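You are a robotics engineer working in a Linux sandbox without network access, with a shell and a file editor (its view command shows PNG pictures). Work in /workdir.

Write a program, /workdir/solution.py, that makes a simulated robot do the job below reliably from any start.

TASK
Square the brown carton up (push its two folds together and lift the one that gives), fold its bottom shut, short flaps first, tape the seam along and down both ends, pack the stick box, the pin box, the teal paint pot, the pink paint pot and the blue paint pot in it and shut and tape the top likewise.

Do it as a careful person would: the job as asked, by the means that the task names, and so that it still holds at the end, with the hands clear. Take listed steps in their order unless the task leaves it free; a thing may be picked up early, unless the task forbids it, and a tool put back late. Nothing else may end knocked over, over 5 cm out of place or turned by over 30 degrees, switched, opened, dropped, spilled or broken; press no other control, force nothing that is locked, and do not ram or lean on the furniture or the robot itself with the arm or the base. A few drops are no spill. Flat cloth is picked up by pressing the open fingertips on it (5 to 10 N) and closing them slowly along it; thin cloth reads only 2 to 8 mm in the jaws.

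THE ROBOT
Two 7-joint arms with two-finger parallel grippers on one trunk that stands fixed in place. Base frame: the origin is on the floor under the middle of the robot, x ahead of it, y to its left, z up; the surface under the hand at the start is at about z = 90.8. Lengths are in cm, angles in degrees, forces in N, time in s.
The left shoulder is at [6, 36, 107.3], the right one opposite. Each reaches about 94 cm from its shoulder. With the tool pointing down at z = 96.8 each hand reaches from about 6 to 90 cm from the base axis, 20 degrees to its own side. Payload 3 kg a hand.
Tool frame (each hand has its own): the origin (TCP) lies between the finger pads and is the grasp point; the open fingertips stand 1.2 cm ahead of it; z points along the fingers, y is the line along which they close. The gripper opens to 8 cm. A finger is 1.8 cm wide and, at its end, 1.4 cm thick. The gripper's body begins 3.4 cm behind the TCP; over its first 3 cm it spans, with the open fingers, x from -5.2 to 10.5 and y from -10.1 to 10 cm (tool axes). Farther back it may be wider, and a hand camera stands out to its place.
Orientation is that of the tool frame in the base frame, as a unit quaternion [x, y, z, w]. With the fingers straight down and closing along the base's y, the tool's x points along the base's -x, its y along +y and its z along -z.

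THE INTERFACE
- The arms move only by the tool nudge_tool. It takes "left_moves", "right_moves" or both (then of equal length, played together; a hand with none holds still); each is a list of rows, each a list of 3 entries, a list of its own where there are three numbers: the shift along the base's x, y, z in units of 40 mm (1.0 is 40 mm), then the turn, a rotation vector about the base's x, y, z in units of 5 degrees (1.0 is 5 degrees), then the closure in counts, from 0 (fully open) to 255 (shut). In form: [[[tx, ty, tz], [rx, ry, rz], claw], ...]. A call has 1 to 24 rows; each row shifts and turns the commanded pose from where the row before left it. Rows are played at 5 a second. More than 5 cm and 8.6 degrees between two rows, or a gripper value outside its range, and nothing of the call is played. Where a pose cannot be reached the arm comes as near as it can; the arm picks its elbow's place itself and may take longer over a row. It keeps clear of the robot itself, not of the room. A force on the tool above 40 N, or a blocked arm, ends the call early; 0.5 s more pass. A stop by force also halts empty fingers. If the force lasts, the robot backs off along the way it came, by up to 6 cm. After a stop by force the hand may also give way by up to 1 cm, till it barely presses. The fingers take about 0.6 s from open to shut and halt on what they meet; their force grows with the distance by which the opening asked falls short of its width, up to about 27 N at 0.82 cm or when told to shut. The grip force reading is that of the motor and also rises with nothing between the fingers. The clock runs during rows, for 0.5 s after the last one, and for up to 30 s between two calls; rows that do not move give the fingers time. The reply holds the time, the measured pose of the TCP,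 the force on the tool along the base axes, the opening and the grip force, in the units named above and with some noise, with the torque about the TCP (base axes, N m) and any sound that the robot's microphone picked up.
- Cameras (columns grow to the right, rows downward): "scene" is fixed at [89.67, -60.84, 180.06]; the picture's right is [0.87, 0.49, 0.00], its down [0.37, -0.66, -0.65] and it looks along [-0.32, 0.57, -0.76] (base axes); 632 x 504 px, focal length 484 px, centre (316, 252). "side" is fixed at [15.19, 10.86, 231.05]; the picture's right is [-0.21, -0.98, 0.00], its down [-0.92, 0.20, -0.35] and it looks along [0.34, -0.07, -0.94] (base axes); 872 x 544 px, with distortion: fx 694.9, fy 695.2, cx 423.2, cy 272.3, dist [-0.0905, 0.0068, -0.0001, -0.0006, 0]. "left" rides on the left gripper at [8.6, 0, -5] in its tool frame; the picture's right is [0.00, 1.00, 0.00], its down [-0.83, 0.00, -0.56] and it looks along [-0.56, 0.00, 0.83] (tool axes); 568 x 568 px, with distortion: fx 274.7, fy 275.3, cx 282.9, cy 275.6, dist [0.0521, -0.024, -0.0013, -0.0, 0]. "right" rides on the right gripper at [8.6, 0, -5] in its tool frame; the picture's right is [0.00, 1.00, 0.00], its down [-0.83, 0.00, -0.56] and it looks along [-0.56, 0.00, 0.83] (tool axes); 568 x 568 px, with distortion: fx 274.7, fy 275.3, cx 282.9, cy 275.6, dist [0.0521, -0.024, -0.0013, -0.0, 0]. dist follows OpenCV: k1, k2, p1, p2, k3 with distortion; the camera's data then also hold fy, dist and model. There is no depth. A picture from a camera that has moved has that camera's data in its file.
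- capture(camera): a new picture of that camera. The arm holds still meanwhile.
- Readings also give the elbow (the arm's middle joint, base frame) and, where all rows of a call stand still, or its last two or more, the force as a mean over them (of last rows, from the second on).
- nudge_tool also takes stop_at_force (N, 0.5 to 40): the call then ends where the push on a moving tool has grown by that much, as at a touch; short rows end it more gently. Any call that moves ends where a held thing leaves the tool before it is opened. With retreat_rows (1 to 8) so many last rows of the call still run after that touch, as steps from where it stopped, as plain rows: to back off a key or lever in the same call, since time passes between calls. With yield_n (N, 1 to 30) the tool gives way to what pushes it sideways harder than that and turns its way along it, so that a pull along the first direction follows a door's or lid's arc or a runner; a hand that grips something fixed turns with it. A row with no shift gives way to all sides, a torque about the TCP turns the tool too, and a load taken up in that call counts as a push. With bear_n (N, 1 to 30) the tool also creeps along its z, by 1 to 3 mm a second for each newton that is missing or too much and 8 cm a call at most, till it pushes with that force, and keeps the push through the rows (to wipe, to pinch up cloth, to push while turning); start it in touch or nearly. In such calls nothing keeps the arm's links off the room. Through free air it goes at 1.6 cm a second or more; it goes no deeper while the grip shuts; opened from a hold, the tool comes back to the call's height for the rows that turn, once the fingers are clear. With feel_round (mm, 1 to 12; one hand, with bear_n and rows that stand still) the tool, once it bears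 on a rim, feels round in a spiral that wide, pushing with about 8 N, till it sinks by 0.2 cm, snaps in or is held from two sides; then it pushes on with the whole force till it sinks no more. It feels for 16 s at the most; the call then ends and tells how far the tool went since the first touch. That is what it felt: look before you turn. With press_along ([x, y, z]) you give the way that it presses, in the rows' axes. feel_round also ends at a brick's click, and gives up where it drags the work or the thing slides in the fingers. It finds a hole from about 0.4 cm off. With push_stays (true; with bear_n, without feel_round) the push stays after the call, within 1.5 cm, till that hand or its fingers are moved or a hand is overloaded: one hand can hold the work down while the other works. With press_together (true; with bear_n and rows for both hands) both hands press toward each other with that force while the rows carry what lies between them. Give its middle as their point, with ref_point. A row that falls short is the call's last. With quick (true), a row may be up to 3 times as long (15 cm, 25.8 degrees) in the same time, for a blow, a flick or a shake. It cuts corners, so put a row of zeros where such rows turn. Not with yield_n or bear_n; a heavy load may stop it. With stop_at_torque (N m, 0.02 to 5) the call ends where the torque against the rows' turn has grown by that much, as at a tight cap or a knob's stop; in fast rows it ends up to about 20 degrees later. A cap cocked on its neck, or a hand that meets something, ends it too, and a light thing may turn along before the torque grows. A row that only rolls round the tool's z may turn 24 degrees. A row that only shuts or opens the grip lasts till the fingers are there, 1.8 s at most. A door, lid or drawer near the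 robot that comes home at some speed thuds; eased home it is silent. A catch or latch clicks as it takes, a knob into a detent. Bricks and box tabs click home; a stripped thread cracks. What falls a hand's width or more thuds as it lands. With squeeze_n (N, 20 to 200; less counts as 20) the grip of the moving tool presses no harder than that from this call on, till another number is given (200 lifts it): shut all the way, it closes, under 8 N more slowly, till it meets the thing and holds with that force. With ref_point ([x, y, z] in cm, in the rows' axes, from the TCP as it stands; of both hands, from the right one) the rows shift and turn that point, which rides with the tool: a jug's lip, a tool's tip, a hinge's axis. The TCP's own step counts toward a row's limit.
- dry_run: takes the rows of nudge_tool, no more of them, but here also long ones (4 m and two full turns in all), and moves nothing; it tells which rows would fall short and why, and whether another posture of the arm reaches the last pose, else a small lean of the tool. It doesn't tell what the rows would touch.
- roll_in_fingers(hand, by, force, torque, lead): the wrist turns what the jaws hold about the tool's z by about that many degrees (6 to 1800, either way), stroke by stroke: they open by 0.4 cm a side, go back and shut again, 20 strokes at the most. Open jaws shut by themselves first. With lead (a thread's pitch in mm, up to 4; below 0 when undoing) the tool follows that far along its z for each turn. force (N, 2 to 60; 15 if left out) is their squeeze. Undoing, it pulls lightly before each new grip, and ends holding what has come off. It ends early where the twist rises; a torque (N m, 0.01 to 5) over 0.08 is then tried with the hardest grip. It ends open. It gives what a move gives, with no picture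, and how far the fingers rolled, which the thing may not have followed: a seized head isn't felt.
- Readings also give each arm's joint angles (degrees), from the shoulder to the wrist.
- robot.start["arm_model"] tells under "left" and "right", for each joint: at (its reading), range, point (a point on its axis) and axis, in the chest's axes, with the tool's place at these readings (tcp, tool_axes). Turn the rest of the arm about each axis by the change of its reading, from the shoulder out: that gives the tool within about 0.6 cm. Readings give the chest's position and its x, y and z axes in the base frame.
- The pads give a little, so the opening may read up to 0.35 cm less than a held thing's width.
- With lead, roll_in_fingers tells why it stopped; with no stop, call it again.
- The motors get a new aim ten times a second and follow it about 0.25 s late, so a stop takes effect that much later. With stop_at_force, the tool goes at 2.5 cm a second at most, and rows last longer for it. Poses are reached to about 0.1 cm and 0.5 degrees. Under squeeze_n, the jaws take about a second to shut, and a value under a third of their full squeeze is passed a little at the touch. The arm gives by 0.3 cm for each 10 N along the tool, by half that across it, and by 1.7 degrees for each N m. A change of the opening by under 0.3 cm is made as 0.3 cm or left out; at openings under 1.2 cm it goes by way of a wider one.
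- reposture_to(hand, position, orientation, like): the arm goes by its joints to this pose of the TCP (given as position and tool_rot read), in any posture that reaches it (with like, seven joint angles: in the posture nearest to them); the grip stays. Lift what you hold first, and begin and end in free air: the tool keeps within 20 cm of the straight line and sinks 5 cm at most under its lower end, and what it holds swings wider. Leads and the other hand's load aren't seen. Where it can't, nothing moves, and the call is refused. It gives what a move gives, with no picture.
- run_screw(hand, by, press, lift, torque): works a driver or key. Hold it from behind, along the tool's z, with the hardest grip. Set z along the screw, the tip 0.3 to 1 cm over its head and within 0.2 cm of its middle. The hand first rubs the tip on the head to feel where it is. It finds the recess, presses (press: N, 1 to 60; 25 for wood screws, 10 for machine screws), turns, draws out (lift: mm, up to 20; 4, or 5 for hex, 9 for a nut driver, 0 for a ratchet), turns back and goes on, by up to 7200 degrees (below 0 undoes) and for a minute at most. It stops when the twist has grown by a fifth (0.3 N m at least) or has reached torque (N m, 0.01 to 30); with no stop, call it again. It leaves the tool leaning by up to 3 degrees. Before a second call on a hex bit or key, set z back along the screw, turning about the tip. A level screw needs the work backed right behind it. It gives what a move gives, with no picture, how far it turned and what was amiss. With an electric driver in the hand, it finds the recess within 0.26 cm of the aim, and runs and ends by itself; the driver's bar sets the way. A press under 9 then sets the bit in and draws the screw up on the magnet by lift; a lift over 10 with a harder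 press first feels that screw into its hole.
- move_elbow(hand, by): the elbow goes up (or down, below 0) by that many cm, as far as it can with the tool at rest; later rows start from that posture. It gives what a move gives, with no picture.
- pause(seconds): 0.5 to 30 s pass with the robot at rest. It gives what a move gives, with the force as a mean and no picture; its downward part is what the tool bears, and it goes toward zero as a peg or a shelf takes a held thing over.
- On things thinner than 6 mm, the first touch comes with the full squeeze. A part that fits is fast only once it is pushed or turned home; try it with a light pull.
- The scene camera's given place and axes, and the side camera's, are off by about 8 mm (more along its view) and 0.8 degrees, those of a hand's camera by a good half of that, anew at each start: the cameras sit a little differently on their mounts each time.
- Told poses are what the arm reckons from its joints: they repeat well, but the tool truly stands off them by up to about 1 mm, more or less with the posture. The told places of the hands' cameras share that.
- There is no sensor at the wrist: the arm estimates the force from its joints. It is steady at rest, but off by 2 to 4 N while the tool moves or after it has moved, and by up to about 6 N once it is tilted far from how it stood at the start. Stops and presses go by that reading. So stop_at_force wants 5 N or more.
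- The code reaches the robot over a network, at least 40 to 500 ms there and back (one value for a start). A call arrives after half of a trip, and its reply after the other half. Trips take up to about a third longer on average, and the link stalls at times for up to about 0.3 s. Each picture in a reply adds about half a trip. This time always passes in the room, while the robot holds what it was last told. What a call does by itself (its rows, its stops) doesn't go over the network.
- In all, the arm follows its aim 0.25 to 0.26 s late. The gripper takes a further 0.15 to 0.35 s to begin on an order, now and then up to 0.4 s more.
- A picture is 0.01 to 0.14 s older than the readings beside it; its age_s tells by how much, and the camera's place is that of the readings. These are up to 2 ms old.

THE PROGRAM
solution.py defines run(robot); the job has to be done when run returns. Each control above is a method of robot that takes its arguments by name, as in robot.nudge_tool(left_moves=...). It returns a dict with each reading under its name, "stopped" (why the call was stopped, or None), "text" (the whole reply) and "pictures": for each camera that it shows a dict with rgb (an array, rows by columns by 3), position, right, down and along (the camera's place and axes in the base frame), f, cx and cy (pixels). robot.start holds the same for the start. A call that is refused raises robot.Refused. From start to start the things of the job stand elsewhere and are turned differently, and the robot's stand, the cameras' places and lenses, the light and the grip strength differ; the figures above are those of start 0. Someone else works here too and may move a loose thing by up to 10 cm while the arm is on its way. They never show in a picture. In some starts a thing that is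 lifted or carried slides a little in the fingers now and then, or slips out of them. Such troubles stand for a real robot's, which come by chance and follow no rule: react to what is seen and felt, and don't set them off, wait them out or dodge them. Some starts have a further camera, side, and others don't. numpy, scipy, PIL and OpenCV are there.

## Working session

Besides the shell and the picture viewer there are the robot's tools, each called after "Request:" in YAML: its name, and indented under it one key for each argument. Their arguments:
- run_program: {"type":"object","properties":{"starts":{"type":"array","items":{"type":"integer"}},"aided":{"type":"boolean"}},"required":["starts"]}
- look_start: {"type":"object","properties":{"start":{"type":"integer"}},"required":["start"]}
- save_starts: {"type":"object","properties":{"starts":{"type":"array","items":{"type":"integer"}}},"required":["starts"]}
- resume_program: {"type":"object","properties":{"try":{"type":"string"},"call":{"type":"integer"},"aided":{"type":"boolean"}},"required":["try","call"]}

Start 0 reads:
time: 0.0
left_position: [49.22, 25.24, 121.7]
left_tool_rot: [0.0, 1.0, 0.0, -0.001]
left_contact_force: [0.0, 0.0, 0.0]
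left_torque: [0.0, 0.0, 0.0]
left_gripper_width: 8.0
left_gripper_force: 0.0
left_joint angles: [5.7, -20.8, 6.9, 118.9, 2.5, 81.8, 11.7]
left_elbow: [2.41, 35.37, 139.68]
right_position: [60.21, -20.57, 120.23]
right_tool_rot: [0.001, 1.0, 0.0, 0.0]
right_contact_force: [0.0, 0.0, 0.0]
right_torque: [0.0, 0.0, 0.0]
right_gripper_width: 8.0
right_gripper_force: 0.1
right_joint angles: [10.6, 0.2, 5.4, 98.9, 0.0, 80.9, 16.0]
right_elbow: [14.0, -33.72, 138.9]
chest position: [0.01, 0.01, 107.29]
chest axes: [[1.0, -0.0005, 0.0], [0.0005, 1.0, 0.0], [0.0, 0.0, 1.0]]
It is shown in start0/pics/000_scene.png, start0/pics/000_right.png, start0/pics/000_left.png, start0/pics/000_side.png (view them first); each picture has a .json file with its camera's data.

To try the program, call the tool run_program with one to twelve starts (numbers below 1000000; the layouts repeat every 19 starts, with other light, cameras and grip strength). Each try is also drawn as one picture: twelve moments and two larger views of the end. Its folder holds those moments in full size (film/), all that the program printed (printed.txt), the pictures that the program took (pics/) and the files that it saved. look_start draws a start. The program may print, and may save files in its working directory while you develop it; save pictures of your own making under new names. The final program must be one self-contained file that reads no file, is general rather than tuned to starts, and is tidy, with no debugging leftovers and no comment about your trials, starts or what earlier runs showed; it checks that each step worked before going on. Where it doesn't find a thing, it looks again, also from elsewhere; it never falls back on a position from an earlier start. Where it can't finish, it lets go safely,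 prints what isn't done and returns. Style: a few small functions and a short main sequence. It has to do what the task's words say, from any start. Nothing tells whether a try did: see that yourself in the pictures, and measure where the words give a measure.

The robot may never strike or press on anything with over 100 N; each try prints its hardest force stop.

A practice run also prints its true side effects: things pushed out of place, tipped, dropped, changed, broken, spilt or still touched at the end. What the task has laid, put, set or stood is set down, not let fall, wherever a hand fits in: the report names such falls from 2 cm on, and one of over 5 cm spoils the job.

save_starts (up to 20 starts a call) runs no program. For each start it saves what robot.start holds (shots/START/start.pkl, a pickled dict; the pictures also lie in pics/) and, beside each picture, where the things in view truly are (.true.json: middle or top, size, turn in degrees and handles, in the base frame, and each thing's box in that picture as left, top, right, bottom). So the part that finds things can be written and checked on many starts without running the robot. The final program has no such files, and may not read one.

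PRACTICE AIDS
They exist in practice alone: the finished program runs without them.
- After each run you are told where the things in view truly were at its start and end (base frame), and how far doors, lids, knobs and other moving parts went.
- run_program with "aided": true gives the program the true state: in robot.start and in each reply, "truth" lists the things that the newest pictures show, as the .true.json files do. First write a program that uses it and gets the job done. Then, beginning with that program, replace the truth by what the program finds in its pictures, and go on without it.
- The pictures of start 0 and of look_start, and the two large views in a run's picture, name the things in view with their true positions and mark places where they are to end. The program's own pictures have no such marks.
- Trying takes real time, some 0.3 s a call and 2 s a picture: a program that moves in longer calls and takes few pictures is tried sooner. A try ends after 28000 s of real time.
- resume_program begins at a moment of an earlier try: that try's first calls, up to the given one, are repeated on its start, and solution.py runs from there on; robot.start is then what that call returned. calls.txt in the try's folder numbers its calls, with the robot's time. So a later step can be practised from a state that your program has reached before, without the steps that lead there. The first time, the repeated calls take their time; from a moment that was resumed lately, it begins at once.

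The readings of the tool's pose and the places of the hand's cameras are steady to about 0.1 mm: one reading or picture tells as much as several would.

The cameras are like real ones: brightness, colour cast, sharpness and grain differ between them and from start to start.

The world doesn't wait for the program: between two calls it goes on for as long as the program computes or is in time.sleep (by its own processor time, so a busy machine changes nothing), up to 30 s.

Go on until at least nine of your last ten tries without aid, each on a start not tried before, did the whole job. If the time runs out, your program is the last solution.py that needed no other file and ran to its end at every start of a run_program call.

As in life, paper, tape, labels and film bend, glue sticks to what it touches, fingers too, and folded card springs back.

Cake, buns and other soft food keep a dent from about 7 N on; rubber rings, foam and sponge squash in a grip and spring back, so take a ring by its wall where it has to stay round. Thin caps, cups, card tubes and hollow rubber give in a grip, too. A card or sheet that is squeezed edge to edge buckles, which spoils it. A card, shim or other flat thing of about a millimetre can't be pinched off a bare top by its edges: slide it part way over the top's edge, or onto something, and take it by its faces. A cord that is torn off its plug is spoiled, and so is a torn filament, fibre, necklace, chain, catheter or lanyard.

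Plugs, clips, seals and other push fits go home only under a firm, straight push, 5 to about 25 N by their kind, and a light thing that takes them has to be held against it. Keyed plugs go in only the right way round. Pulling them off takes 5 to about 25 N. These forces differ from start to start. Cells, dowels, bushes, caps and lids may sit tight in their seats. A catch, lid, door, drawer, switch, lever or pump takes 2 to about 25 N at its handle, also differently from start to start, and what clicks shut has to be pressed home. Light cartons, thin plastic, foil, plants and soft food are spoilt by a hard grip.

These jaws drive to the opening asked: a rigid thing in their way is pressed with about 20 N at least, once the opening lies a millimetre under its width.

```bash
cd /workdir; ls -laR . | head -50; for f in start0/pics/*.json; do echo $f; cat $f; echo; done; nproc; free -g
```

```text
.:
total 16
drwxr-xr-x  4 agent agent 4096 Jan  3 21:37 .
drwxr-xr-x 22 root  root  4096 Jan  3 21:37 ..
drwxr-xr-x  2 agent agent 4096 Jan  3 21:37 pics
drwxr-xr-x  3 agent agent 4096 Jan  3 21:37 start0

./pics:
total 8
drwxr-xr-x 2 agent agent 4096 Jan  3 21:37 .
drwxr-xr-x 4 agent agent 4096 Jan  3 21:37 ..

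./start0:
total 12
drwxr-xr-x 3 agent agent 4096 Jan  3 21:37 .
drwxr-xr-x 4 agent agent 4096 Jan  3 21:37 ..
drwxr-xr-x 2 agent agent 4096 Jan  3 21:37 pics

./start0/pics:
total 2060
drwxr-xr-x 2 agent agent   4096 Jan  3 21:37 .
drwxr-xr-x 3 agent agent   4096 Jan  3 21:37 ..
-rw-r--r-- 1 agent agent    266 Jan  1  1970 000_left.json
-rw-r--r-- 1 agent agent 447317 Jan  1  1970 000_left.png
-rw-r--r-- 1 agent agent    270 Jan  1  1970 000_right.json
-rw-r--r-- 1 agent agent 454756 Jan  1  1970 000_right.png
-rw-r--r-- 1 agent agent    196 Jan  1  1970 000_scene.json
-rw-r--r-- 1 agent agent 450077 Jan  1  1970 000_scene.png
-rw-r--r-- 1 agent agent    275 Jan  1  1970 000_side.json
-rw-r--r-- 1 agent agent 722802 Jan  1  1970 000_side.png
start0/pics/000_left.json
{"position": [40.71, 25.07, 126.77], "right": [0.001, 1.0, 0.0006], "down": [0.8273, -0.0013, 0.5618], "along": [0.5618, -0.0, -0.8273], "f": 274.7, "cx": 282.9, "cy": 275.6, "fy": 275.3, "dist": [0.0521, -0.024, -0.0013, -0.0, 0], "model": "radial", "age_s": 0.112}
start0/pics/000_right.json
{"position": [51.45, -20.6, 125.19], "right": [0.0019, 1.0, 0.0007], "down": [0.8264, -0.0019, 0.5631], "along": [0.5631, -0.0005, -0.8264], "f": 274.7, "cx": 282.9, "cy": 275.6, "fy": 275.3, "dist": [0.0521, -0.024, -0.0013, -0.0, 0], "model": "radial", "age_s": 0.102}
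start0/pics/000_scene.json
{"position": [89.67, -60.84, 180.06], "right": [0.8722, 0.4891, 0.0], "down": [0.3706, -0.6609, -0.6526], "along": [-0.3192, 0.5692, -0.7577], "f": 483.7, "cx": 316.0, "cy": 252.0, "age_s": 0.116}
start0/pics/000_side.json
{"position": [15.19, 10.86, 231.05], "right": [-0.209, -0.9779, 0.0], "down": [-0.9164, 0.1958, -0.3491], "along": [0.3414, -0.073, -0.9371], "f": 694.9, "cx": 423.2, "cy": 272.3, "fy": 695.2, "dist": [-0.0905, 0.0068, -0.0001, -0.0006, 0], "model": "radial", "age_s": 0.105}
2
               total        used        free      shared  buff/cache   available
Mem:               3           0           3           0           0           3
Swap:              0           0           0
```

View /workdir/start0/pics/000_scene.png

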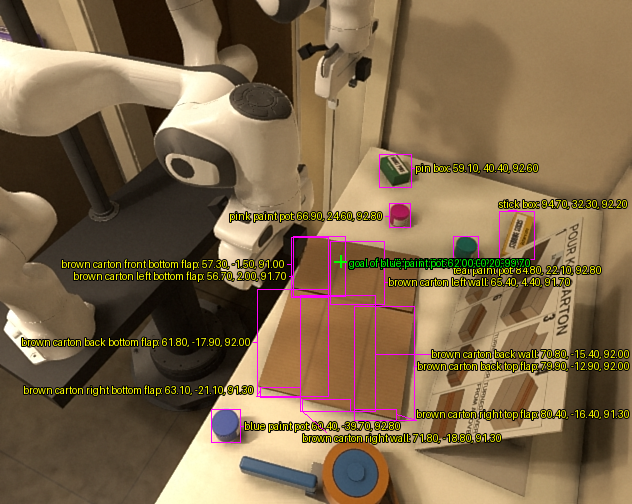

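View /workdir/start0/pics/000_side.png

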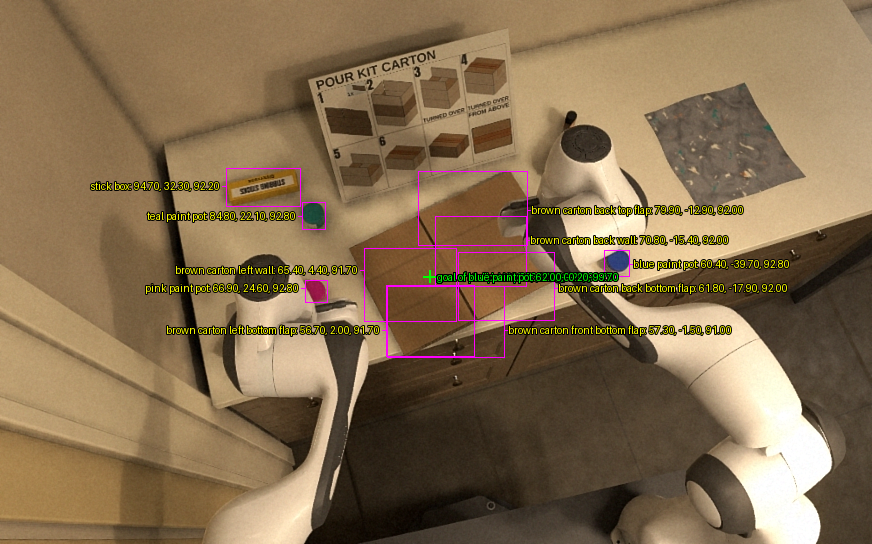

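View /workdir/start0/pics/000_left.png

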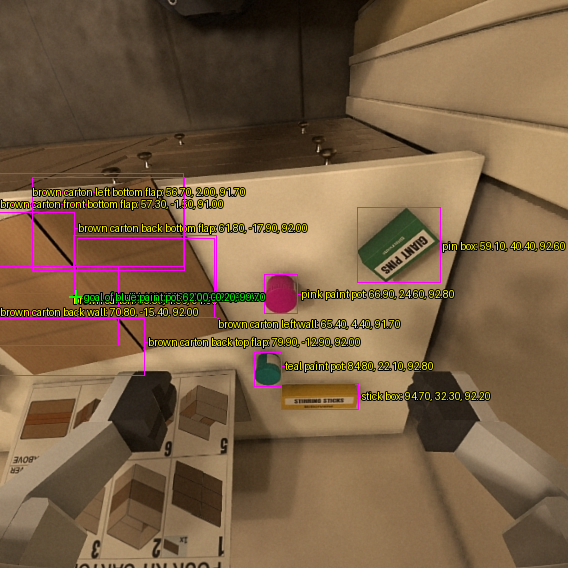

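View /workdir/start0/pics/000_right.png

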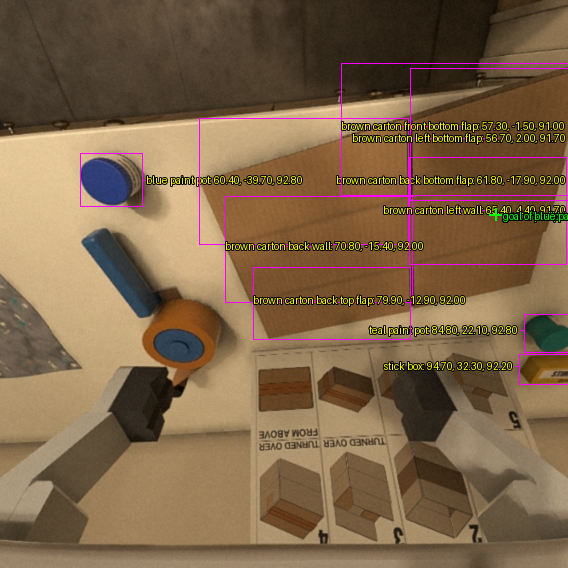

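Request:
save_starts:
  starts: [0,1,2,3,4,5,6,7,8,9,10,11,12,13,14,15,16,17,18]

```text
shots/0: start.pkl, pics/000_scene.true.json, pics/000_right.true.json, pics/000_left.true.json, pics/000_side.true.json
shots/1: start.pkl, pics/000_scene.true.json, pics/000_right.true.json, pics/000_left.true.json, pics/000_side.true.json
shots/2: start.pkl, pics/000_scene.true.json, pics/000_right.true.json, pics/000_left.true.json, pics/000_side.true.json
shots/3: start.pkl, pics/000_scene.true.json, pics/000_right.true.json, pics/000_left.true.json, pics/000_side.true.json
shots/4: start.pkl, pics/000_scene.true.json, pics/000_right.true.json, pics/000_left.true.json, pics/000_side.true.json
shots/5: start.pkl, pics/000_scene.true.json, pics/000_right.true.json, pics/000_left.true.json, pics/000_side.true.json
shots/6: start.pkl, pics/000_scene.true.json, pics/000_right.true.json, pics/000_left.true.json, pics/000_side.true.json
shots/7: start.pkl, pics/000_scene.true.json, pics/000_right.true.json, pics/000_left.true.json, pics/000_side.true.json
shots/8: start.pkl, pics/000_scene.true.json, pics/000_right.true.json, pics/000_left.true.json, pics/000_side.true.json
shots/9: start.pkl, pics/000_scene.true.json, pics/000_right.true.json, pics/000_left.true.json, pics/000_side.true.json
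shots/10: start.pkl, pics/000_scene.true.json, pics/000_right.true.json, pics/000_left.true.json, pics/000_side.true.json
shots/11: start.pkl, pics/000_scene.true.json, pics/000_right.true.json, pics/000_left.true.json, pics/000_side.true.json
shots/12: start.pkl, pics/000_scene.true.json, pics/000_right.true.json, pics/000_left.true.json, pics/000_side.true.json
shots/13: start.pkl, pics/000_scene.true.json, pics/000_right.true.json, pics/000_left.true.json, pics/000_side.true.json
shots/14: start.pkl, pics/000_scene.true.json, pics/000_right.true.json, pics/000_left.true.json, pics/000_side.true.json
shots/15: start.pkl, pics/000_scene.true.json, pics/000_right.true.json, pics/000_left.true.json, pics/000_side.true.json
shots/16: start.pkl, pics/000_scene.true.json, pics/000_right.true.json, pics/000_left.true.json, pics/000_side.true.json
shots/17: start.pkl, pics/000_scene.true.json, pics/000_right.true.json, pics/000_left.true.json, pics/000_side.true.json
shots/18: start.pkl, pics/000_scene.true.json, pics/000_right.true.json, pics/000_left.true.json, pics/000_side.true.json
```

```bash
cd /workdir; ls shots/0 shots/0/pics; cat shots/0/pics/000_scene.true.json; echo; python3 -c "
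import pickle
d=pickle.load(open('shots/0/start.pkl','rb'))
for k,v in d.items():
    if k=='pictures':
        for c,p in v.items(): print(c,{a:(b if a!='rgb' else b.shape) for a,b in p.items()})
    else: print(k,v)
"; python3 -V; pip list 2>/dev/null
```

```text
shots/0:
pics
start.pkl

shots/0/pics:
000_left.json
000_left.png
000_left.true.json
000_right.json
000_right.png
000_right.true.json
000_scene.json
000_scene.png
000_scene.true.json
000_side.json
000_side.png
000_side.true.json
{"time_s": 0.0, "things": [{"name": "brown carton", "centre": [66.3, 1.0, 91.0], "size": [24.0, 10.1, 0.4], "yaw": -75.0, "tilt": 0, "foot_top_z": [90.8, 91.2]}, {"name": "stick box", "centre": [94.7, 32.3, 92.2], "size": [15.5, 4.5, 2.8], "yaw": 92.0, "tilt": 0, "foot_top_z": [90.8, 93.6], "box": [499, 211, 534, 259]}, {"name": "brown carton inside", "top": [62.0, -0.2, 99.7], "size": [22.8, 15.8], "yaw": -75.0}, {"name": "pin box", "centre": [59.1, 40.4, 92.6], "size": [8.5, 5.0, 3.6], "yaw": -40.0, "tilt": 0, "foot_top_z": [90.8, 94.4], "box": [379, 154, 411, 187]}, {"name": "teal paint pot", "centre": [84.8, 22.1, 92.8], "size": [4.8, 4.8, 4.0], "yaw": 164.0, "tilt": 0, "foot_top_z": [90.8, 94.8], "box": [453, 236, 478, 262]}, {"name": "pink paint pot", "centre": [66.9, 24.6, 92.8], "size": [4.8, 4.8, 4.0], "yaw": 101.0, "tilt": 0, "foot_top_z": [90.8, 94.8], "box": [389, 203, 410, 227]}, {"name": "blue paint pot", "centre": [60.4, -39.7, 92.8], "size": [4.8, 4.8, 4.0], "yaw": -161.0, "tilt": 0, "foot_top_z": [90.8, 94.8], "box": [211, 409, 240, 442]}, {"name": "brown carton back bottom flap", "centre": [61.8, -17.9, 92.0], "handles": [[59.5, -22.6, 92.0]], "moves": "turns", "axis": [0.27, -0.96, 0.0], "pivot": [66.0, -16.7, 92.0], "now": 0.0, "shut_open": [90.0, 0.0], "box": [257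, 289, 328, 396]}, {"name": "brown carton right bottom flap", "centre": [63.1, -21.1, 91.3], "handles": [[59.0, -19.4, 91.2]], "moves": "turns", "axis": [-0.27, 0.96, -0.03], "pivot": [67.3, -20.0, 91.3], "now": -0.0, "shut_open": [90.0, 0.0], "box": [260, 387, 300, 397]}, {"name": "brown carton back wall", "centre": [70.8, -15.4, 92.0], "moves": "turns", "axis": [-0.96, -0.27, 0.0], "pivot": [74.0, -26.9, 91.8], "now": 178.0, "shut_open": [90.0, 0.0], "box": [300, 295, 375, 411]}, {"name": "brown carton right wall", "centre": [71.8, -18.8, 91.3], "moves": "turns", "axis": [-0.96, -0.27, 0.0], "pivot": [69.5, -10.6, 91.2], "now": 2.0, "shut_open": [90.0, 0.0], "box": [302, 399, 350, 411]}, {"name": "brown carton front bottom flap", "centre": [57.3, -1.5, 91.0], "handles": [[52.9, 1.3, 91.0]], "moves": "turns", "axis": [-0.27, 0.96, 0.0], "pivot": [61.4, -0.3, 91.0], "now": 0.0, "shut_open": [90.0, 0.0], "box": [291, 237, 328, 297]}, {"name": "brown carton back top flap", "centre": [79.9, -12.9, 92.0], "handles": [[83.2, -12.0, 92.0]], "moves": "turns", "axis": [-0.27, 0.96, 0.0], "pivot": [75.7, -14.0, 92.0], "now": 0.0, "shut_open": [90.0, 0.0], "box": [354, 306, 414, 420]}, {"name": "brown carton right top flap", "centre": [80.4, -16.4, 91.3], "handles": [[83.8, -15.4, 91.3]], "moves": "turns", "axis": [0.27, -0.96, 0.03], "pivot": [76.3, -17.5, 91.3], "now": -0.0, "shut_open": [90.0, 0.0], "box": [354, 409, 396, 420]}, {"name": "brown carton left bottom flap", "centre": [56.7, 2.0, 91.7], "handles": [[54.1, -1.6, 91.8]], "moves": "turns", "axis": [0.27, -0.96, 0.03], "pivot": [60.9, 3.1, 91.7], "now": 0.0, "shut_open": [90.0, 0.0], "box": [293, 236, 345, 296]}, {"name": "brown carton left wall", "centre": [65.4, 4.4, 91.7], "moves": "turns", "axis": [-0.96, -0.27, 0.0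], "pivot": [67.6, -3.8, 91.8], "now": 2.0, "shut_open": [90.0, 0.0], "box": [330, 241, 384, 304]}]}
stopped None
text time: 0.0
left_position: [49.22, 25.24, 121.7]
left_tool_rot: [0.0, 1.0, 0.0, -0.001]
left_contact_force: [0.0, 0.0, 0.0]
left_torque: [0.0, 0.0, 0.0]
left_gripper_width: 8.0
left_gripper_force: 0.0
left_joint angles: [5.7, -20.8, 6.9, 118.9, 2.5, 81.8, 11.7]
left_elbow: [2.41, 35.37, 139.68]
right_position: [60.21, -20.57, 120.23]
right_tool_rot: [0.001, 1.0, 0.0, 0.0]
right_contact_force: [0.0, 0.0, 0.0]
right_torque: [0.0, 0.0, 0.0]
right_gripper_width: 8.0
right_gripper_force: 0.1
right_joint angles: [10.6, 0.2, 5.4, 98.9, 0.0, 80.9, 16.0]
right_elbow: [14.0, -33.72, 138.9]
chest position: [0.01, 0.01, 107.29]
chest axes: [[1.0, -0.0005, 0.0], [0.0005, 1.0, 0.0], [0.0, 0.0, 1.0]]
time 0.0
left_position [49.22, 25.24, 121.7]
left_tool_rot [0.0, 1.0, 0.0, -0.001]
left_contact_force [0.0, 0.0, 0.0]
left_torque [0.0, 0.0, 0.0]
left_gripper_width 8.0
left_gripper_force 0.0
left_joint angles [5.7, -20.8, 6.9, 118.9, 2.5, 81.8, 11.7]
left_elbow [2.41, 35.37, 139.68]
right_position [60.21, -20.57, 120.23]
right_tool_rot [0.001, 1.0, 0.0, 0.0]
right_contact_force [0.0, 0.0, 0.0]
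right_torque [0.0, 0.0, 0.0]
right_gripper_width 8.0
right_gripper_force 0.1
right_joint angles [10.6, 0.2, 5.4, 98.9, 0.0, 80.9, 16.0]
right_elbow [14.0, -33.72, 138.9]
chest position [0.01, 0.01, 107.29]
chest axes [[1.0, -0.0005, 0.0], [0.0005, 1.0, 0.0], [0.0, 0.0, 1.0]]
scene {'position': array([ 89.67, -60.84, 180.06]), 'right': array([0.8722, 0.4891, 0.    ]), 'down': array([ 0.3706, -0.6609, -0.6526]), 'along': array([-0.3192,  0.5692, -0.7577]), 'f': 483.7, 'cx': 316.0, 'cy': 252.0, 'age_s': 0.116, 'rgb': (504, 632, 3)}
right {'position': array([ 51.45, -20.6 , 125.19]), 'right': array([1.9e-03, 1.0e+00, 7.0e-04]), 'down': array([ 0.8264, -0.0019,  0.5631]), 'along': array([ 5.631e-01, -5.000e-04, -8.264e-01]), 'f': 274.7, 'cx': 282.9, 'cy': 275.6, 'fy': 275.3, 'dist': array([ 0.0521, -0.024 , -0.0013, -0.    ,  0.    ]), 'model': 'radial', 'age_s': 0.102, 'rgb': (568, 568, 3)}
left {'position': array([ 40.71,  25.07, 126.77]), 'right': array([1.e-03, 1.e+00, 6.e-04]), 'down': array([ 0.8273, -0.0013,  0.5618]), 'along': array([ 0.5618, -0.    , -0.8273]), 'f': 274.7, 'cx': 282.9, 'cy': 275.6, 'fy': 275.3, 'dist': array([ 0.0521, -0.024 , -0.0013, -0.    ,  0.    ]), 'model': 'radial', 'age_s': 0.112, 'rgb': (568, 568, 3)}
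side {'position': array([ 15.19,  10.86, 231.05]), 'right': array([-0.209 , -0.9779,  0.    ]), 'down': array([-0.9164,  0.1958, -0.3491]), 'along': array([ 0.3414, -0.073 , -0.9371]), 'f': 694.9, 'cx': 423.2, 'cy': 272.3, 'fy': 695.2, 'dist': array([-0.0905,  0.0068, -0.0001, -0.0006,  0.    ]), 'model': 'radial', 'age_s': 0.105, 'rgb': (544, 872, 3)}
arm_model {'left': {'at': [5.67, -20.81, 6.87, 118.92, 2.5, 81.85, 11.74], 'range': [[-164.0, 164.0], [-99.0, 99.0], [-164.0, 164.0], [6.0, 174.0], [-164.0, 164.0], [-33.0, 179.0], [-209.0, 119.0]], 'point': [[6.0, 36.0, 0.0], [6.0, 36.0, 0.0], [-5.17, 37.11, 29.54], [2.35, 35.37, 32.45], [40.64, 27.05, 35.1], [40.64, 27.05, 35.1], [49.24, 25.25, 24.39]], 'axis': [[0.0, 0.0, -1.0], [0.0989, 0.9951, 0.0], [0.3536, -0.0351, -0.9348], [0.2094, 0.9769, 0.0425], [-0.9689, 0.2015, 0.1434], [0.2035, 0.9791, -0.0007], [0.0017, 0.0004, 1.0]], 'slides': [False, False, False, False, False, False, False], 'tcp': [49.22, 25.25, 14.39], 'tool_axes': [[-1.0, 0.0, 0.0017], [0.0, 1.0, -0.0004], [-0.0017, -0.0004, -1.0]]}, 'right': {'at': [10.58, 0.19, 5.36, 98.93, -0.03, 80.89, 16.0], 'range': [[-164.0, 164.0], [-99.0, 99.0], [-164.0, 164.0], [6.0, 174.0], [-164.0, 164.0], [-33.0, 179.0], [-209.0, 119.0]], 'point': [[6.0, -36.0, 0.0], [6.0, -36.0, 0.0], [6.1, -35.98, 31.6], [14.03, -33.72, 31.57], [51.75, -22.95, 33.63], [51.75, -22.95, 33.63], [60.21, -20.53, 22.93]], 'axis': [[0.0, 0.0, 1.0], [-0.1836, 0.983, 0.0], [0.0032, 0.0006, 1.0], [-0.2746, 0.9616, 0.0003], [0.9494, 0.2712, -0.1585], [-0.2747, 0.9615, -0.0002], [-0.0001, -0.0002, -1.0]], 'slides': [False, False, False, False, False, False, False], 'tcp': [60.21, -20.53, 12.93], 'tool_axes': [[-1.0, 0.0009, 0.0001], [0.0009, 1.0, -0.0002], [-0.0001, -0.0002, -1.0]]}}
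Python 3.13.15
```

```bash
cd /workdir; mkdir -p dev view; cat > dev/mont.py <<'E'
import sys, cv2, numpy as np
def mont(files, out, cols, scale=1.0, labels=None):
    ims=[]
    for i,f in enumerate(files):
        im=cv2.imread(f) if isinstance(f,str) else f
        if im is None: continue
        im=cv2.resize(im,None,fx=scale,fy=scale,interpolation=cv2.INTER_AREA if scale<1 else cv2.INTER_CUBIC)
        lab=labels[i] if labels else (f[-32:] if isinstance(f,str) else str(i))
        cv2.putText(im,lab,(3,14),cv2.FONT_HERSHEY_SIMPLEX,0.45,(0,255,255),1)
        ims.append(im)
    h=max(i.shape[0] for i in ims); w=max(i.shape[1] for i in ims)
    rows=(len(ims)+cols-1)//cols
    M=np.zeros((rows*h,cols*w,3),np.uint8)
    for i,im in enumerate(ims):
        r,c=divmod(i,cols); M[r*h:r*h+im.shape[0],c*w:c*w+im.shape[1]]=im
    cv2.imwrite(out,M)
if __name__=='__main__':
    mont(sys.argv[4:],sys.argv[1],int(sys.argv[2]),float(sys.argv[3]))
E
python3 dev/mont.py view/a.png 3 0.9 shots/{0,1,2,3,4,5}/pics/000_scene.png
python3 - <<'E'
import json,glob,pickle
for s in range(19):
    T={}
    for f in glob.glob(f'shots/{s}/pics/*.true.json'):
        for t in json.load(open(f))['things']: T[t['name']]=t
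    d=pickle.load(open(f'shots/{s}/start.pkl','rb'))
    print(s, 'chest',d['chest position'], 'L',d['left_position'],'R',d['right_position'], 'scene',d['pictures']['scene']['position'],'side',d['pictures']['side']['position'])
    for n,t in T.items():
        if 'moves' in t: continue
        print('   ',n,t.get('centre',t.get('top')),t.get('size'),t.get('yaw'))
E
```

```text
0 chest [0.01, 0.01, 107.29] L [49.22, 25.24, 121.7] R [60.21, -20.57, 120.23] scene [ 89.67 -60.84 180.06] side [ 15.19  10.86 231.05]
    brown carton [66.3, 1.0, 91.0] [24.0, 10.1, 0.4] -75.0
    stick box [94.7, 32.3, 92.2] [15.5, 4.5, 2.8] 92.0
    brown carton inside [62.0, -0.2, 99.7] [22.8, 15.8] -75.0
    pin box [59.1, 40.4, 92.6] [8.5, 5.0, 3.6] -40.0
    teal paint pot [84.8, 22.1, 92.8] [4.8, 4.8, 4.0] 164.0
    pink paint pot [66.9, 24.6, 92.8] [4.8, 4.8, 4.0] 101.0
    blue paint pot [60.4, -39.7, 92.8] [4.8, 4.8, 4.0] -161.0
1 chest [-0.01, 0.01, 107.29] L [39.02, 42.36, 116.45] R [48.49, 0.1, 119.47] scene [ 44.59 -61.56 165.11] side [ 50.11  -3.   203.52]
    brown carton [70.2, 19.4, 92.1] [24.0, 10.1, 0.4] -89.0
    stick box [89.3, 48.9, 93.3] [15.5, 4.5, 2.8] 148.0
    brown carton inside [65.7, 19.4, 100.8] [22.8, 15.8] -89.0
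    pin box [64.2, 38.8, 93.7] [8.5, 5.0, 3.6] 107.0
    teal paint pot [65.8, 53.0, 93.9] [4.8, 4.8, 4.0] 111.0
    pink paint pot [74.9, 55.3, 93.9] [4.8, 4.8, 4.0] -168.0
    blue paint pot [55.4, -23.6, 93.9] [4.8, 4.8, 4.0] -67.0
2 chest [0.02, -0.02, 107.32] L [47.59, 20.5, 119.56] R [59.15, -28.56, 123.23] scene [ 84.3  -60.56 174.85] side [ 28.21 -15.36 192.16]
    brown carton [66.1, -6.8, 91.5] [24.0, 10.1, 0.4] -100.0
    stick box [70.0, 14.6, 92.8] [15.5, 4.5, 2.8] -17.0
    brown carton inside [61.7, -6.1, 100.2] [22.8, 15.8] -100.0
    pin box [71.9, 29.9, 93.2] [8.5, 5.0, 3.6] 176.0
    teal paint pot [86.1, 15.7, 93.4] [4.8, 4.8, 4.0] -52.0
    pink paint pot [60.6, 25.1, 93.4] [4.8, 4.8, 4.0] -104.0
    blue paint pot [54.1, -40.3, 93.4] [4.8, 4.8, 4.0] 85.0
    blue tape gun [75.0, -47.4, 94.3] [30.7, 12.5, 5.8] 8.0
3 chest [0.02, -0.0, 107.3] L [63.47, 19.01, 123.85] R [59.56, -21.4, 121.0] scene [  2.09 -99.51 167.87] side [ 53.03 -13.67 198.95]
    brown carton [77.8, -10.1, 90.3] [24.0, 10.1, 0.4] -118.0
    stick box [89.1, 21.3, 91.5] [15.5, 4.5, 2.8] -83.0
    brown carton inside [73.9, -8.0, 99.0] [22.8, 15.8] -118.0
    pin box [75.9, 10.6, 91.9] [8.5, 5.0, 3.6] 10.0
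    teal paint pot [71.3, 29.8, 92.1] [4.8, 4.8, 4.0] 136.0
    pink paint pot [65.7, 18.3, 92.1] [4.8, 4.8, 4.0] 85.0
    blue paint pot [56.6, -43.3, 92.1] [4.8, 4.8, 4.0] -15.0
4 chest [0.01, 0.0, 107.31] L [48.01, 33.83, 123.32] R [60.02, -14.87, 124.47] scene [ 36.76 -64.92 168.16] side [ 40.12  23.61 195.53]
    brown carton [69.4, 0.8, 91.3] [24.0, 10.1, 0.4] -89.0
    stick box [83.6, 26.4, 92.5] [15.5, 4.5, 2.8] 100.0
    brown carton inside [65.0, 0.7, 100.0] [22.8, 15.8] -89.0
    pin box [68.4, 33.8, 92.9] [8.5, 5.0, 3.6] 149.0
    teal paint pot [94.8, 26.6, 93.1] [4.8, 4.8, 4.0] -59.0
    pink paint pot [66.1, 24.2, 93.1] [4.8, 4.8, 4.0] -36.0
    blue paint pot [55.9, -32.9, 93.1] [4.8, 4.8, 4.0] 18.0
5 chest [-0.0, -0.0, 107.3] L [40.59, 33.27, 119.48] R [60.11, -13.74, 119.37] scene [ 96.55 -57.75 177.51] side [ 15.28  44.76 187.56]
    stick box [87.7, 31.2, 92.5] [15.5, 4.5, 2.8] -179.0
    brown carton inside [65.3, 10.3, 99.9] [22.8, 15.8] -110.0
    pin box [70.2, 33.6, 92.9] [8.5, 5.0, 3.6] 116.0
    teal paint pot [61.3, 36.1, 93.1] [4.8, 4.8, 4.0] 62.0
    pink paint pot [65.6, 47.5, 93.1] [4.8, 4.8, 4.0] -61.0
    blue paint pot [56.2, -35.8, 93.1] [4.8, 4.8, 4.0] 170.0
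    blue tape gun [77.2, -32.8, 94.0] [30.7, 12.5, 5.8] 15.0
6 chest [-0.01, 0.02, 107.31] L [56.3, 28.8, 121.78] R [56.23, -30.21, 115.86] scene [ 61.78 -90.05 161.23] side [ 48.58 -32.81 201.54]
    brown carton [71.6, -4.2, 92.2] [24.0, 10.1, 0.4] -90.0
    stick box [86.7, 21.0, 93.4] [15.5, 4.5, 2.8] 1.0
    brown carton inside [67.1, -4.2, 100.8] [22.8, 15.8] -90.0
    pin box [69.1, 33.3, 93.8] [8.5, 5.0, 3.6] -5.0
    teal paint pot [91.1, 13.1, 94.0] [4.8, 4.8, 4.0] -58.0
    pink paint pot [90.3, 0.0, 94.0] [4.8, 4.8, 4.0] -87.0
    blue paint pot [55.0, -49.4, 94.0] [4.8, 4.8, 4.0] 129.0
    blue tape gun [76.9, -47.7, 94.9] [30.7, 12.5, 5.8] 8.0
7 chest [-0.0, 0.01, 107.3] L [56.01, 33.04, 125.87] R [61.72, -17.43, 121.76] scene [ 98.85 -65.32 176.69] side [ 43.84  -7.55 202.93]
    brown carton [73.9, 4.2, 92.1] [24.0, 10.1, 0.4] -87.0
    stick box [98.2, 33.6, 93.3] [15.5, 4.5, 2.8] -19.0
    brown carton inside [69.4, 4.0, 100.7] [22.8, 15.8] -87.0
    pin box [74.6, 34.5, 93.7] [8.5, 5.0, 3.6] -92.0
    teal paint pot [76.3, 21.2, 93.9] [4.8, 4.8, 4.0] -82.0
    pink paint pot [68.6, 20.0, 93.9] [4.8, 4.8, 4.0] 90.0
    blue paint pot [61.1, -35.8, 93.9] [4.8, 4.8, 4.0] -29.0
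8 chest [-0.02, 0.02, 107.29] L [53.64, 42.16, 117.94] R [53.44, -13.88, 119.59] scene [ 66.02 -79.26 209.2 ] side [ 48.73 -12.59 202.76]
    brown carton [72.9, 10.3, 91.7] [24.0, 10.1, 0.4] -86.0
    stick box [89.0, 42.0, 92.9] [15.5, 4.5, 2.8] -53.0
    brown carton inside [68.4, 10.0, 100.3] [22.8, 15.8] -86.0
    pin box [75.1, 32.2, 93.3] [8.5, 5.0, 3.6] 18.0
    teal paint pot [59.5, 30.6, 93.5] [4.8, 4.8, 4.0] -162.0
    pink paint pot [65.7, 46.1, 93.5] [4.8, 4.8, 4.0] 108.0
    blue paint pot [60.5, -31.4, 93.5] [4.8, 4.8, 4.0] -124.0
9 chest [0.0, -0.0, 107.29] L [35.97, 36.7, 114.88] R [63.46, -9.3, 115.73] scene [104.74 -41.46 169.13] side [ 26.16  48.02 229.07]
    brown carton [68.6, 16.9, 90.5] [24.0, 10.1, 0.4] -72.0
    stick box [93.8, 49.9, 91.7] [15.5, 4.5, 2.8] -157.0
    brown carton inside [64.4, 15.5, 99.2] [22.8, 15.8] -72.0
    pin box [78.2, 38.4, 92.1] [8.5, 5.0, 3.6] 43.0
    teal paint pot [69.2, 37.0, 92.3] [4.8, 4.8, 4.0] 84.0
    pink paint pot [63.0, 60.0, 92.3] [4.8, 4.8, 4.0] -152.0
    blue paint pot [61.3, -14.3, 92.3] [4.8, 4.8, 4.0] 128.0
    blue tape gun [84.0, -22.0, 93.2] [30.7, 12.5, 5.8] 13.0
10 chest [0.01, 0.0, 107.28] L [50.07, 37.4, 116.7] R [57.28, -5.98, 119.78] scene [103.58 -39.41 185.04] side [ 45.25  39.35 199.42]
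    brown carton [67.0, 8.3, 90.8] [24.0, 10.1, 0.4] -80.0
    stick box [86.7, 45.0, 92.0] [15.5, 4.5, 2.8] 30.0
    brown carton inside [62.6, 7.5, 99.5] [22.8, 15.8] -80.0
    pin box [70.5, 34.5, 92.4] [8.5, 5.0, 3.6] -56.0
    teal paint pot [56.8, 49.8, 92.6] [4.8, 4.8, 4.0] -87.0
    pink paint pot [57.3, 30.1, 92.6] [4.8, 4.8, 4.0] -28.0
    blue paint pot [64.2, -32.6, 92.6] [4.8, 4.8, 4.0] -161.0
11 chest [-0.01, -0.01, 107.3] L [56.47, 37.9, 124.64] R [58.28, -12.28, 119.91] scene [   7.29 -129.07  192.68] side [ 42.78  26.72 198.13]
    brown carton [71.9, 5.8, 90.4] [24.0, 10.1, 0.4] -86.0
    stick box [93.8, 32.5, 91.6] [15.5, 4.5, 2.8] 37.0
    brown carton inside [67.5, 5.4, 99.1] [22.8, 15.8] -86.0
    pin box [75.9, 24.2, 92.0] [8.5, 5.0, 3.6] 107.0
    teal paint pot [60.0, 23.8, 92.2] [4.8, 4.8, 4.0] 29.0
    pink paint pot [77.9, 43.9, 92.2] [4.8, 4.8, 4.0] -175.0
    blue paint pot [59.4, -30.3, 92.2] [4.8, 4.8, 4.0] -74.0
12 chest [0.01, 0.0, 107.31] L [57.01, 38.59, 122.14] R [67.43, -12.0, 114.99] scene [ 39.46 -66.03 160.62] side [ 31.65  44.08 231.48]
    brown carton [73.4, 5.6, 90.5] [24.0, 10.1, 0.4] -92.0
    stick box [76.5, 46.0, 91.7] [15.5, 4.5, 2.8] -47.0
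    brown carton inside [68.9, 5.7, 99.2] [22.8, 15.8] -92.0
    pin box [58.1, 50.3, 92.1] [8.5, 5.0, 3.6] -114.0
    teal paint pot [56.6, -2.6, 92.3] [4.8, 4.8, 4.0] -56.0
    pink paint pot [84.2, 23.8, 92.3] [4.8, 4.8, 4.0] -4.0
    blue paint pot [53.0, -28.2, 92.3] [4.8, 4.8, 4.0] 51.0
    blue tape gun [74.6, -32.6, 93.2] [30.7, 12.5, 5.8] 9.0
13 chest [0.02, -0.01, 107.3] L [55.62, 29.75, 116.7] R [55.59, -11.95, 116.98] scene [ 35.09 -80.08 155.88] side [ 51.51 -32.91 199.67]
    brown carton [76.5, 6.8, 91.6] [24.0, 10.1, 0.4] -104.0
    stick box [82.4, 38.3, 92.9] [15.5, 4.5, 2.8] -45.0
    brown carton inside [72.2, 7.8, 100.3] [22.8, 15.8] -104.0
    pin box [85.1, 26.0, 93.3] [8.5, 5.0, 3.6] -170.0
    teal paint pot [57.8, 42.4, 93.5] [4.8, 4.8, 4.0] 75.0
    pink paint pot [52.2, 25.1, 93.5] [4.8, 4.8, 4.0] 46.0
    blue paint pot [60.1, -41.1, 93.5] [4.8, 4.8, 4.0] 88.0
14 chest [-0.01, 0.01, 107.31] L [48.5, 35.43, 118.96] R [56.95, -18.35, 124.89] scene [ 92.47 -51.73 175.49] side [ 41.97  21.62 199.98]
    brown carton [72.2, 2.3, 91.6] [24.0, 10.1, 0.4] -84.0
    stick box [79.1, 23.7, 92.9] [15.5, 4.5, 2.8] -13.0
    brown carton inside [67.7, 1.8, 100.3] [22.8, 15.8] -84.0
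    pin box [74.9, 42.4, 93.3] [8.5, 5.0, 3.6] -73.0
    teal paint pot [63.3, 44.1, 93.5] [4.8, 4.8, 4.0] 149.0
    pink paint pot [58.2, 32.7, 93.5] [4.8, 4.8, 4.0] 35.0
    blue paint pot [55.7, -29.9, 93.5] [4.8, 4.8, 4.0] 30.0
    blue tape gun [77.8, -33.5, 94.4] [30.7, 12.5, 5.8] 12.0
15 chest [0.0, 0.0, 107.3] L [51.72, 38.38, 116.24] R [57.78, -2.48, 123.56] scene [   8.96 -108.86  214.26] side [ 28.61  28.83 194.12]
    brown carton [60.7, 9.9, 91.4] [24.0, 10.1, 0.4] -89.0
    stick box [85.9, 29.5, 92.6] [15.5, 4.5, 2.8] 85.0
    brown carton inside [56.2, 9.8, 100.1] [22.8, 15.8] -89.0
    pin box [61.2, 43.8, 93.0] [8.5, 5.0, 3.6] 161.0
    teal paint pot [68.8, 30.0, 93.2] [4.8, 4.8, 4.0] -79.0
    pink paint pot [81.5, 45.4, 93.2] [4.8, 4.8, 4.0] -57.0
    blue paint pot [52.1, -23.6, 93.2] [4.8, 4.8, 4.0] -143.0
16 chest [-0.01, 0.02, 107.29] L [62.61, 27.53, 116.49] R [53.55, -16.33, 123.67] scene [ 14.8  -47.94 175.03] side [ 86.19  -8.06 197.15]
    brown carton [63.6, -4.6, 91.2] [24.0, 10.1, 0.4] -85.0
    stick box [80.3, 26.3, 92.5] [15.5, 4.5, 2.8] 36.0
    brown carton inside [59.2, -5.1, 99.9] [22.8, 15.8] -85.0
    pin box [71.4, 15.7, 92.9] [8.5, 5.0, 3.6] 175.0
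    teal paint pot [81.1, 5.8, 93.1] [4.8, 4.8, 4.0] 95.0
    pink paint pot [67.1, 33.4, 93.1] [4.8, 4.8, 4.0] 9.0
    blue paint pot [53.5, -39.7, 93.1] [4.8, 4.8, 4.0] -47.0
17 chest [0.02, 0.0, 107.3] L [49.33, 35.36, 118.74] R [53.03, -3.36, 118.22] scene [111.96 -36.48 168.75] side [ 47.76   1.36 193.82]
    brown carton [69.0, 10.5, 91.2] [24.0, 10.1, 0.4] -80.0
    stick box [86.8, 32.7, 92.4] [15.5, 4.5, 2.8] 10.0
    brown carton inside [64.6, 9.7, 99.9] [22.8, 15.8] -80.0
    pin box [66.4, 30.2, 92.8] [8.5, 5.0, 3.6] -73.0
    teal paint pot [82.3, 43.2, 93.0] [4.8, 4.8, 4.0] -18.0
    pink paint pot [67.5, 44.5, 93.0] [4.8, 4.8, 4.0] -82.0
    blue paint pot [66.8, -23.6, 93.0] [4.8, 4.8, 4.0] -92.0
18 chest [0.01, 0.0, 107.29] L [47.16, 28.84, 117.5] R [51.75, -18.06, 119.31] scene [ 89.79 -82.43 218.93] side [ 43.24 -14.02 205.95]
    brown carton [72.1, 5.8, 91.6] [24.0, 10.1, 0.4] -83.0
    stick box [98.4, 29.4, 92.9] [15.5, 4.5, 2.8] -106.0
    brown carton inside [67.6, 5.3, 100.3] [22.8, 15.8] -83.0
    pin box [76.1, 26.7, 93.3] [8.5, 5.0, 3.6] 62.0
    teal paint pot [53.7, 20.2, 93.5] [4.8, 4.8, 4.0] 157.0
    pink paint pot [65.8, 26.4, 93.5] [4.8, 4.8, 4.0] -111.0
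    blue paint pot [61.9, -43.9, 93.5] [4.8, 4.8, 4.0] -134.0
```

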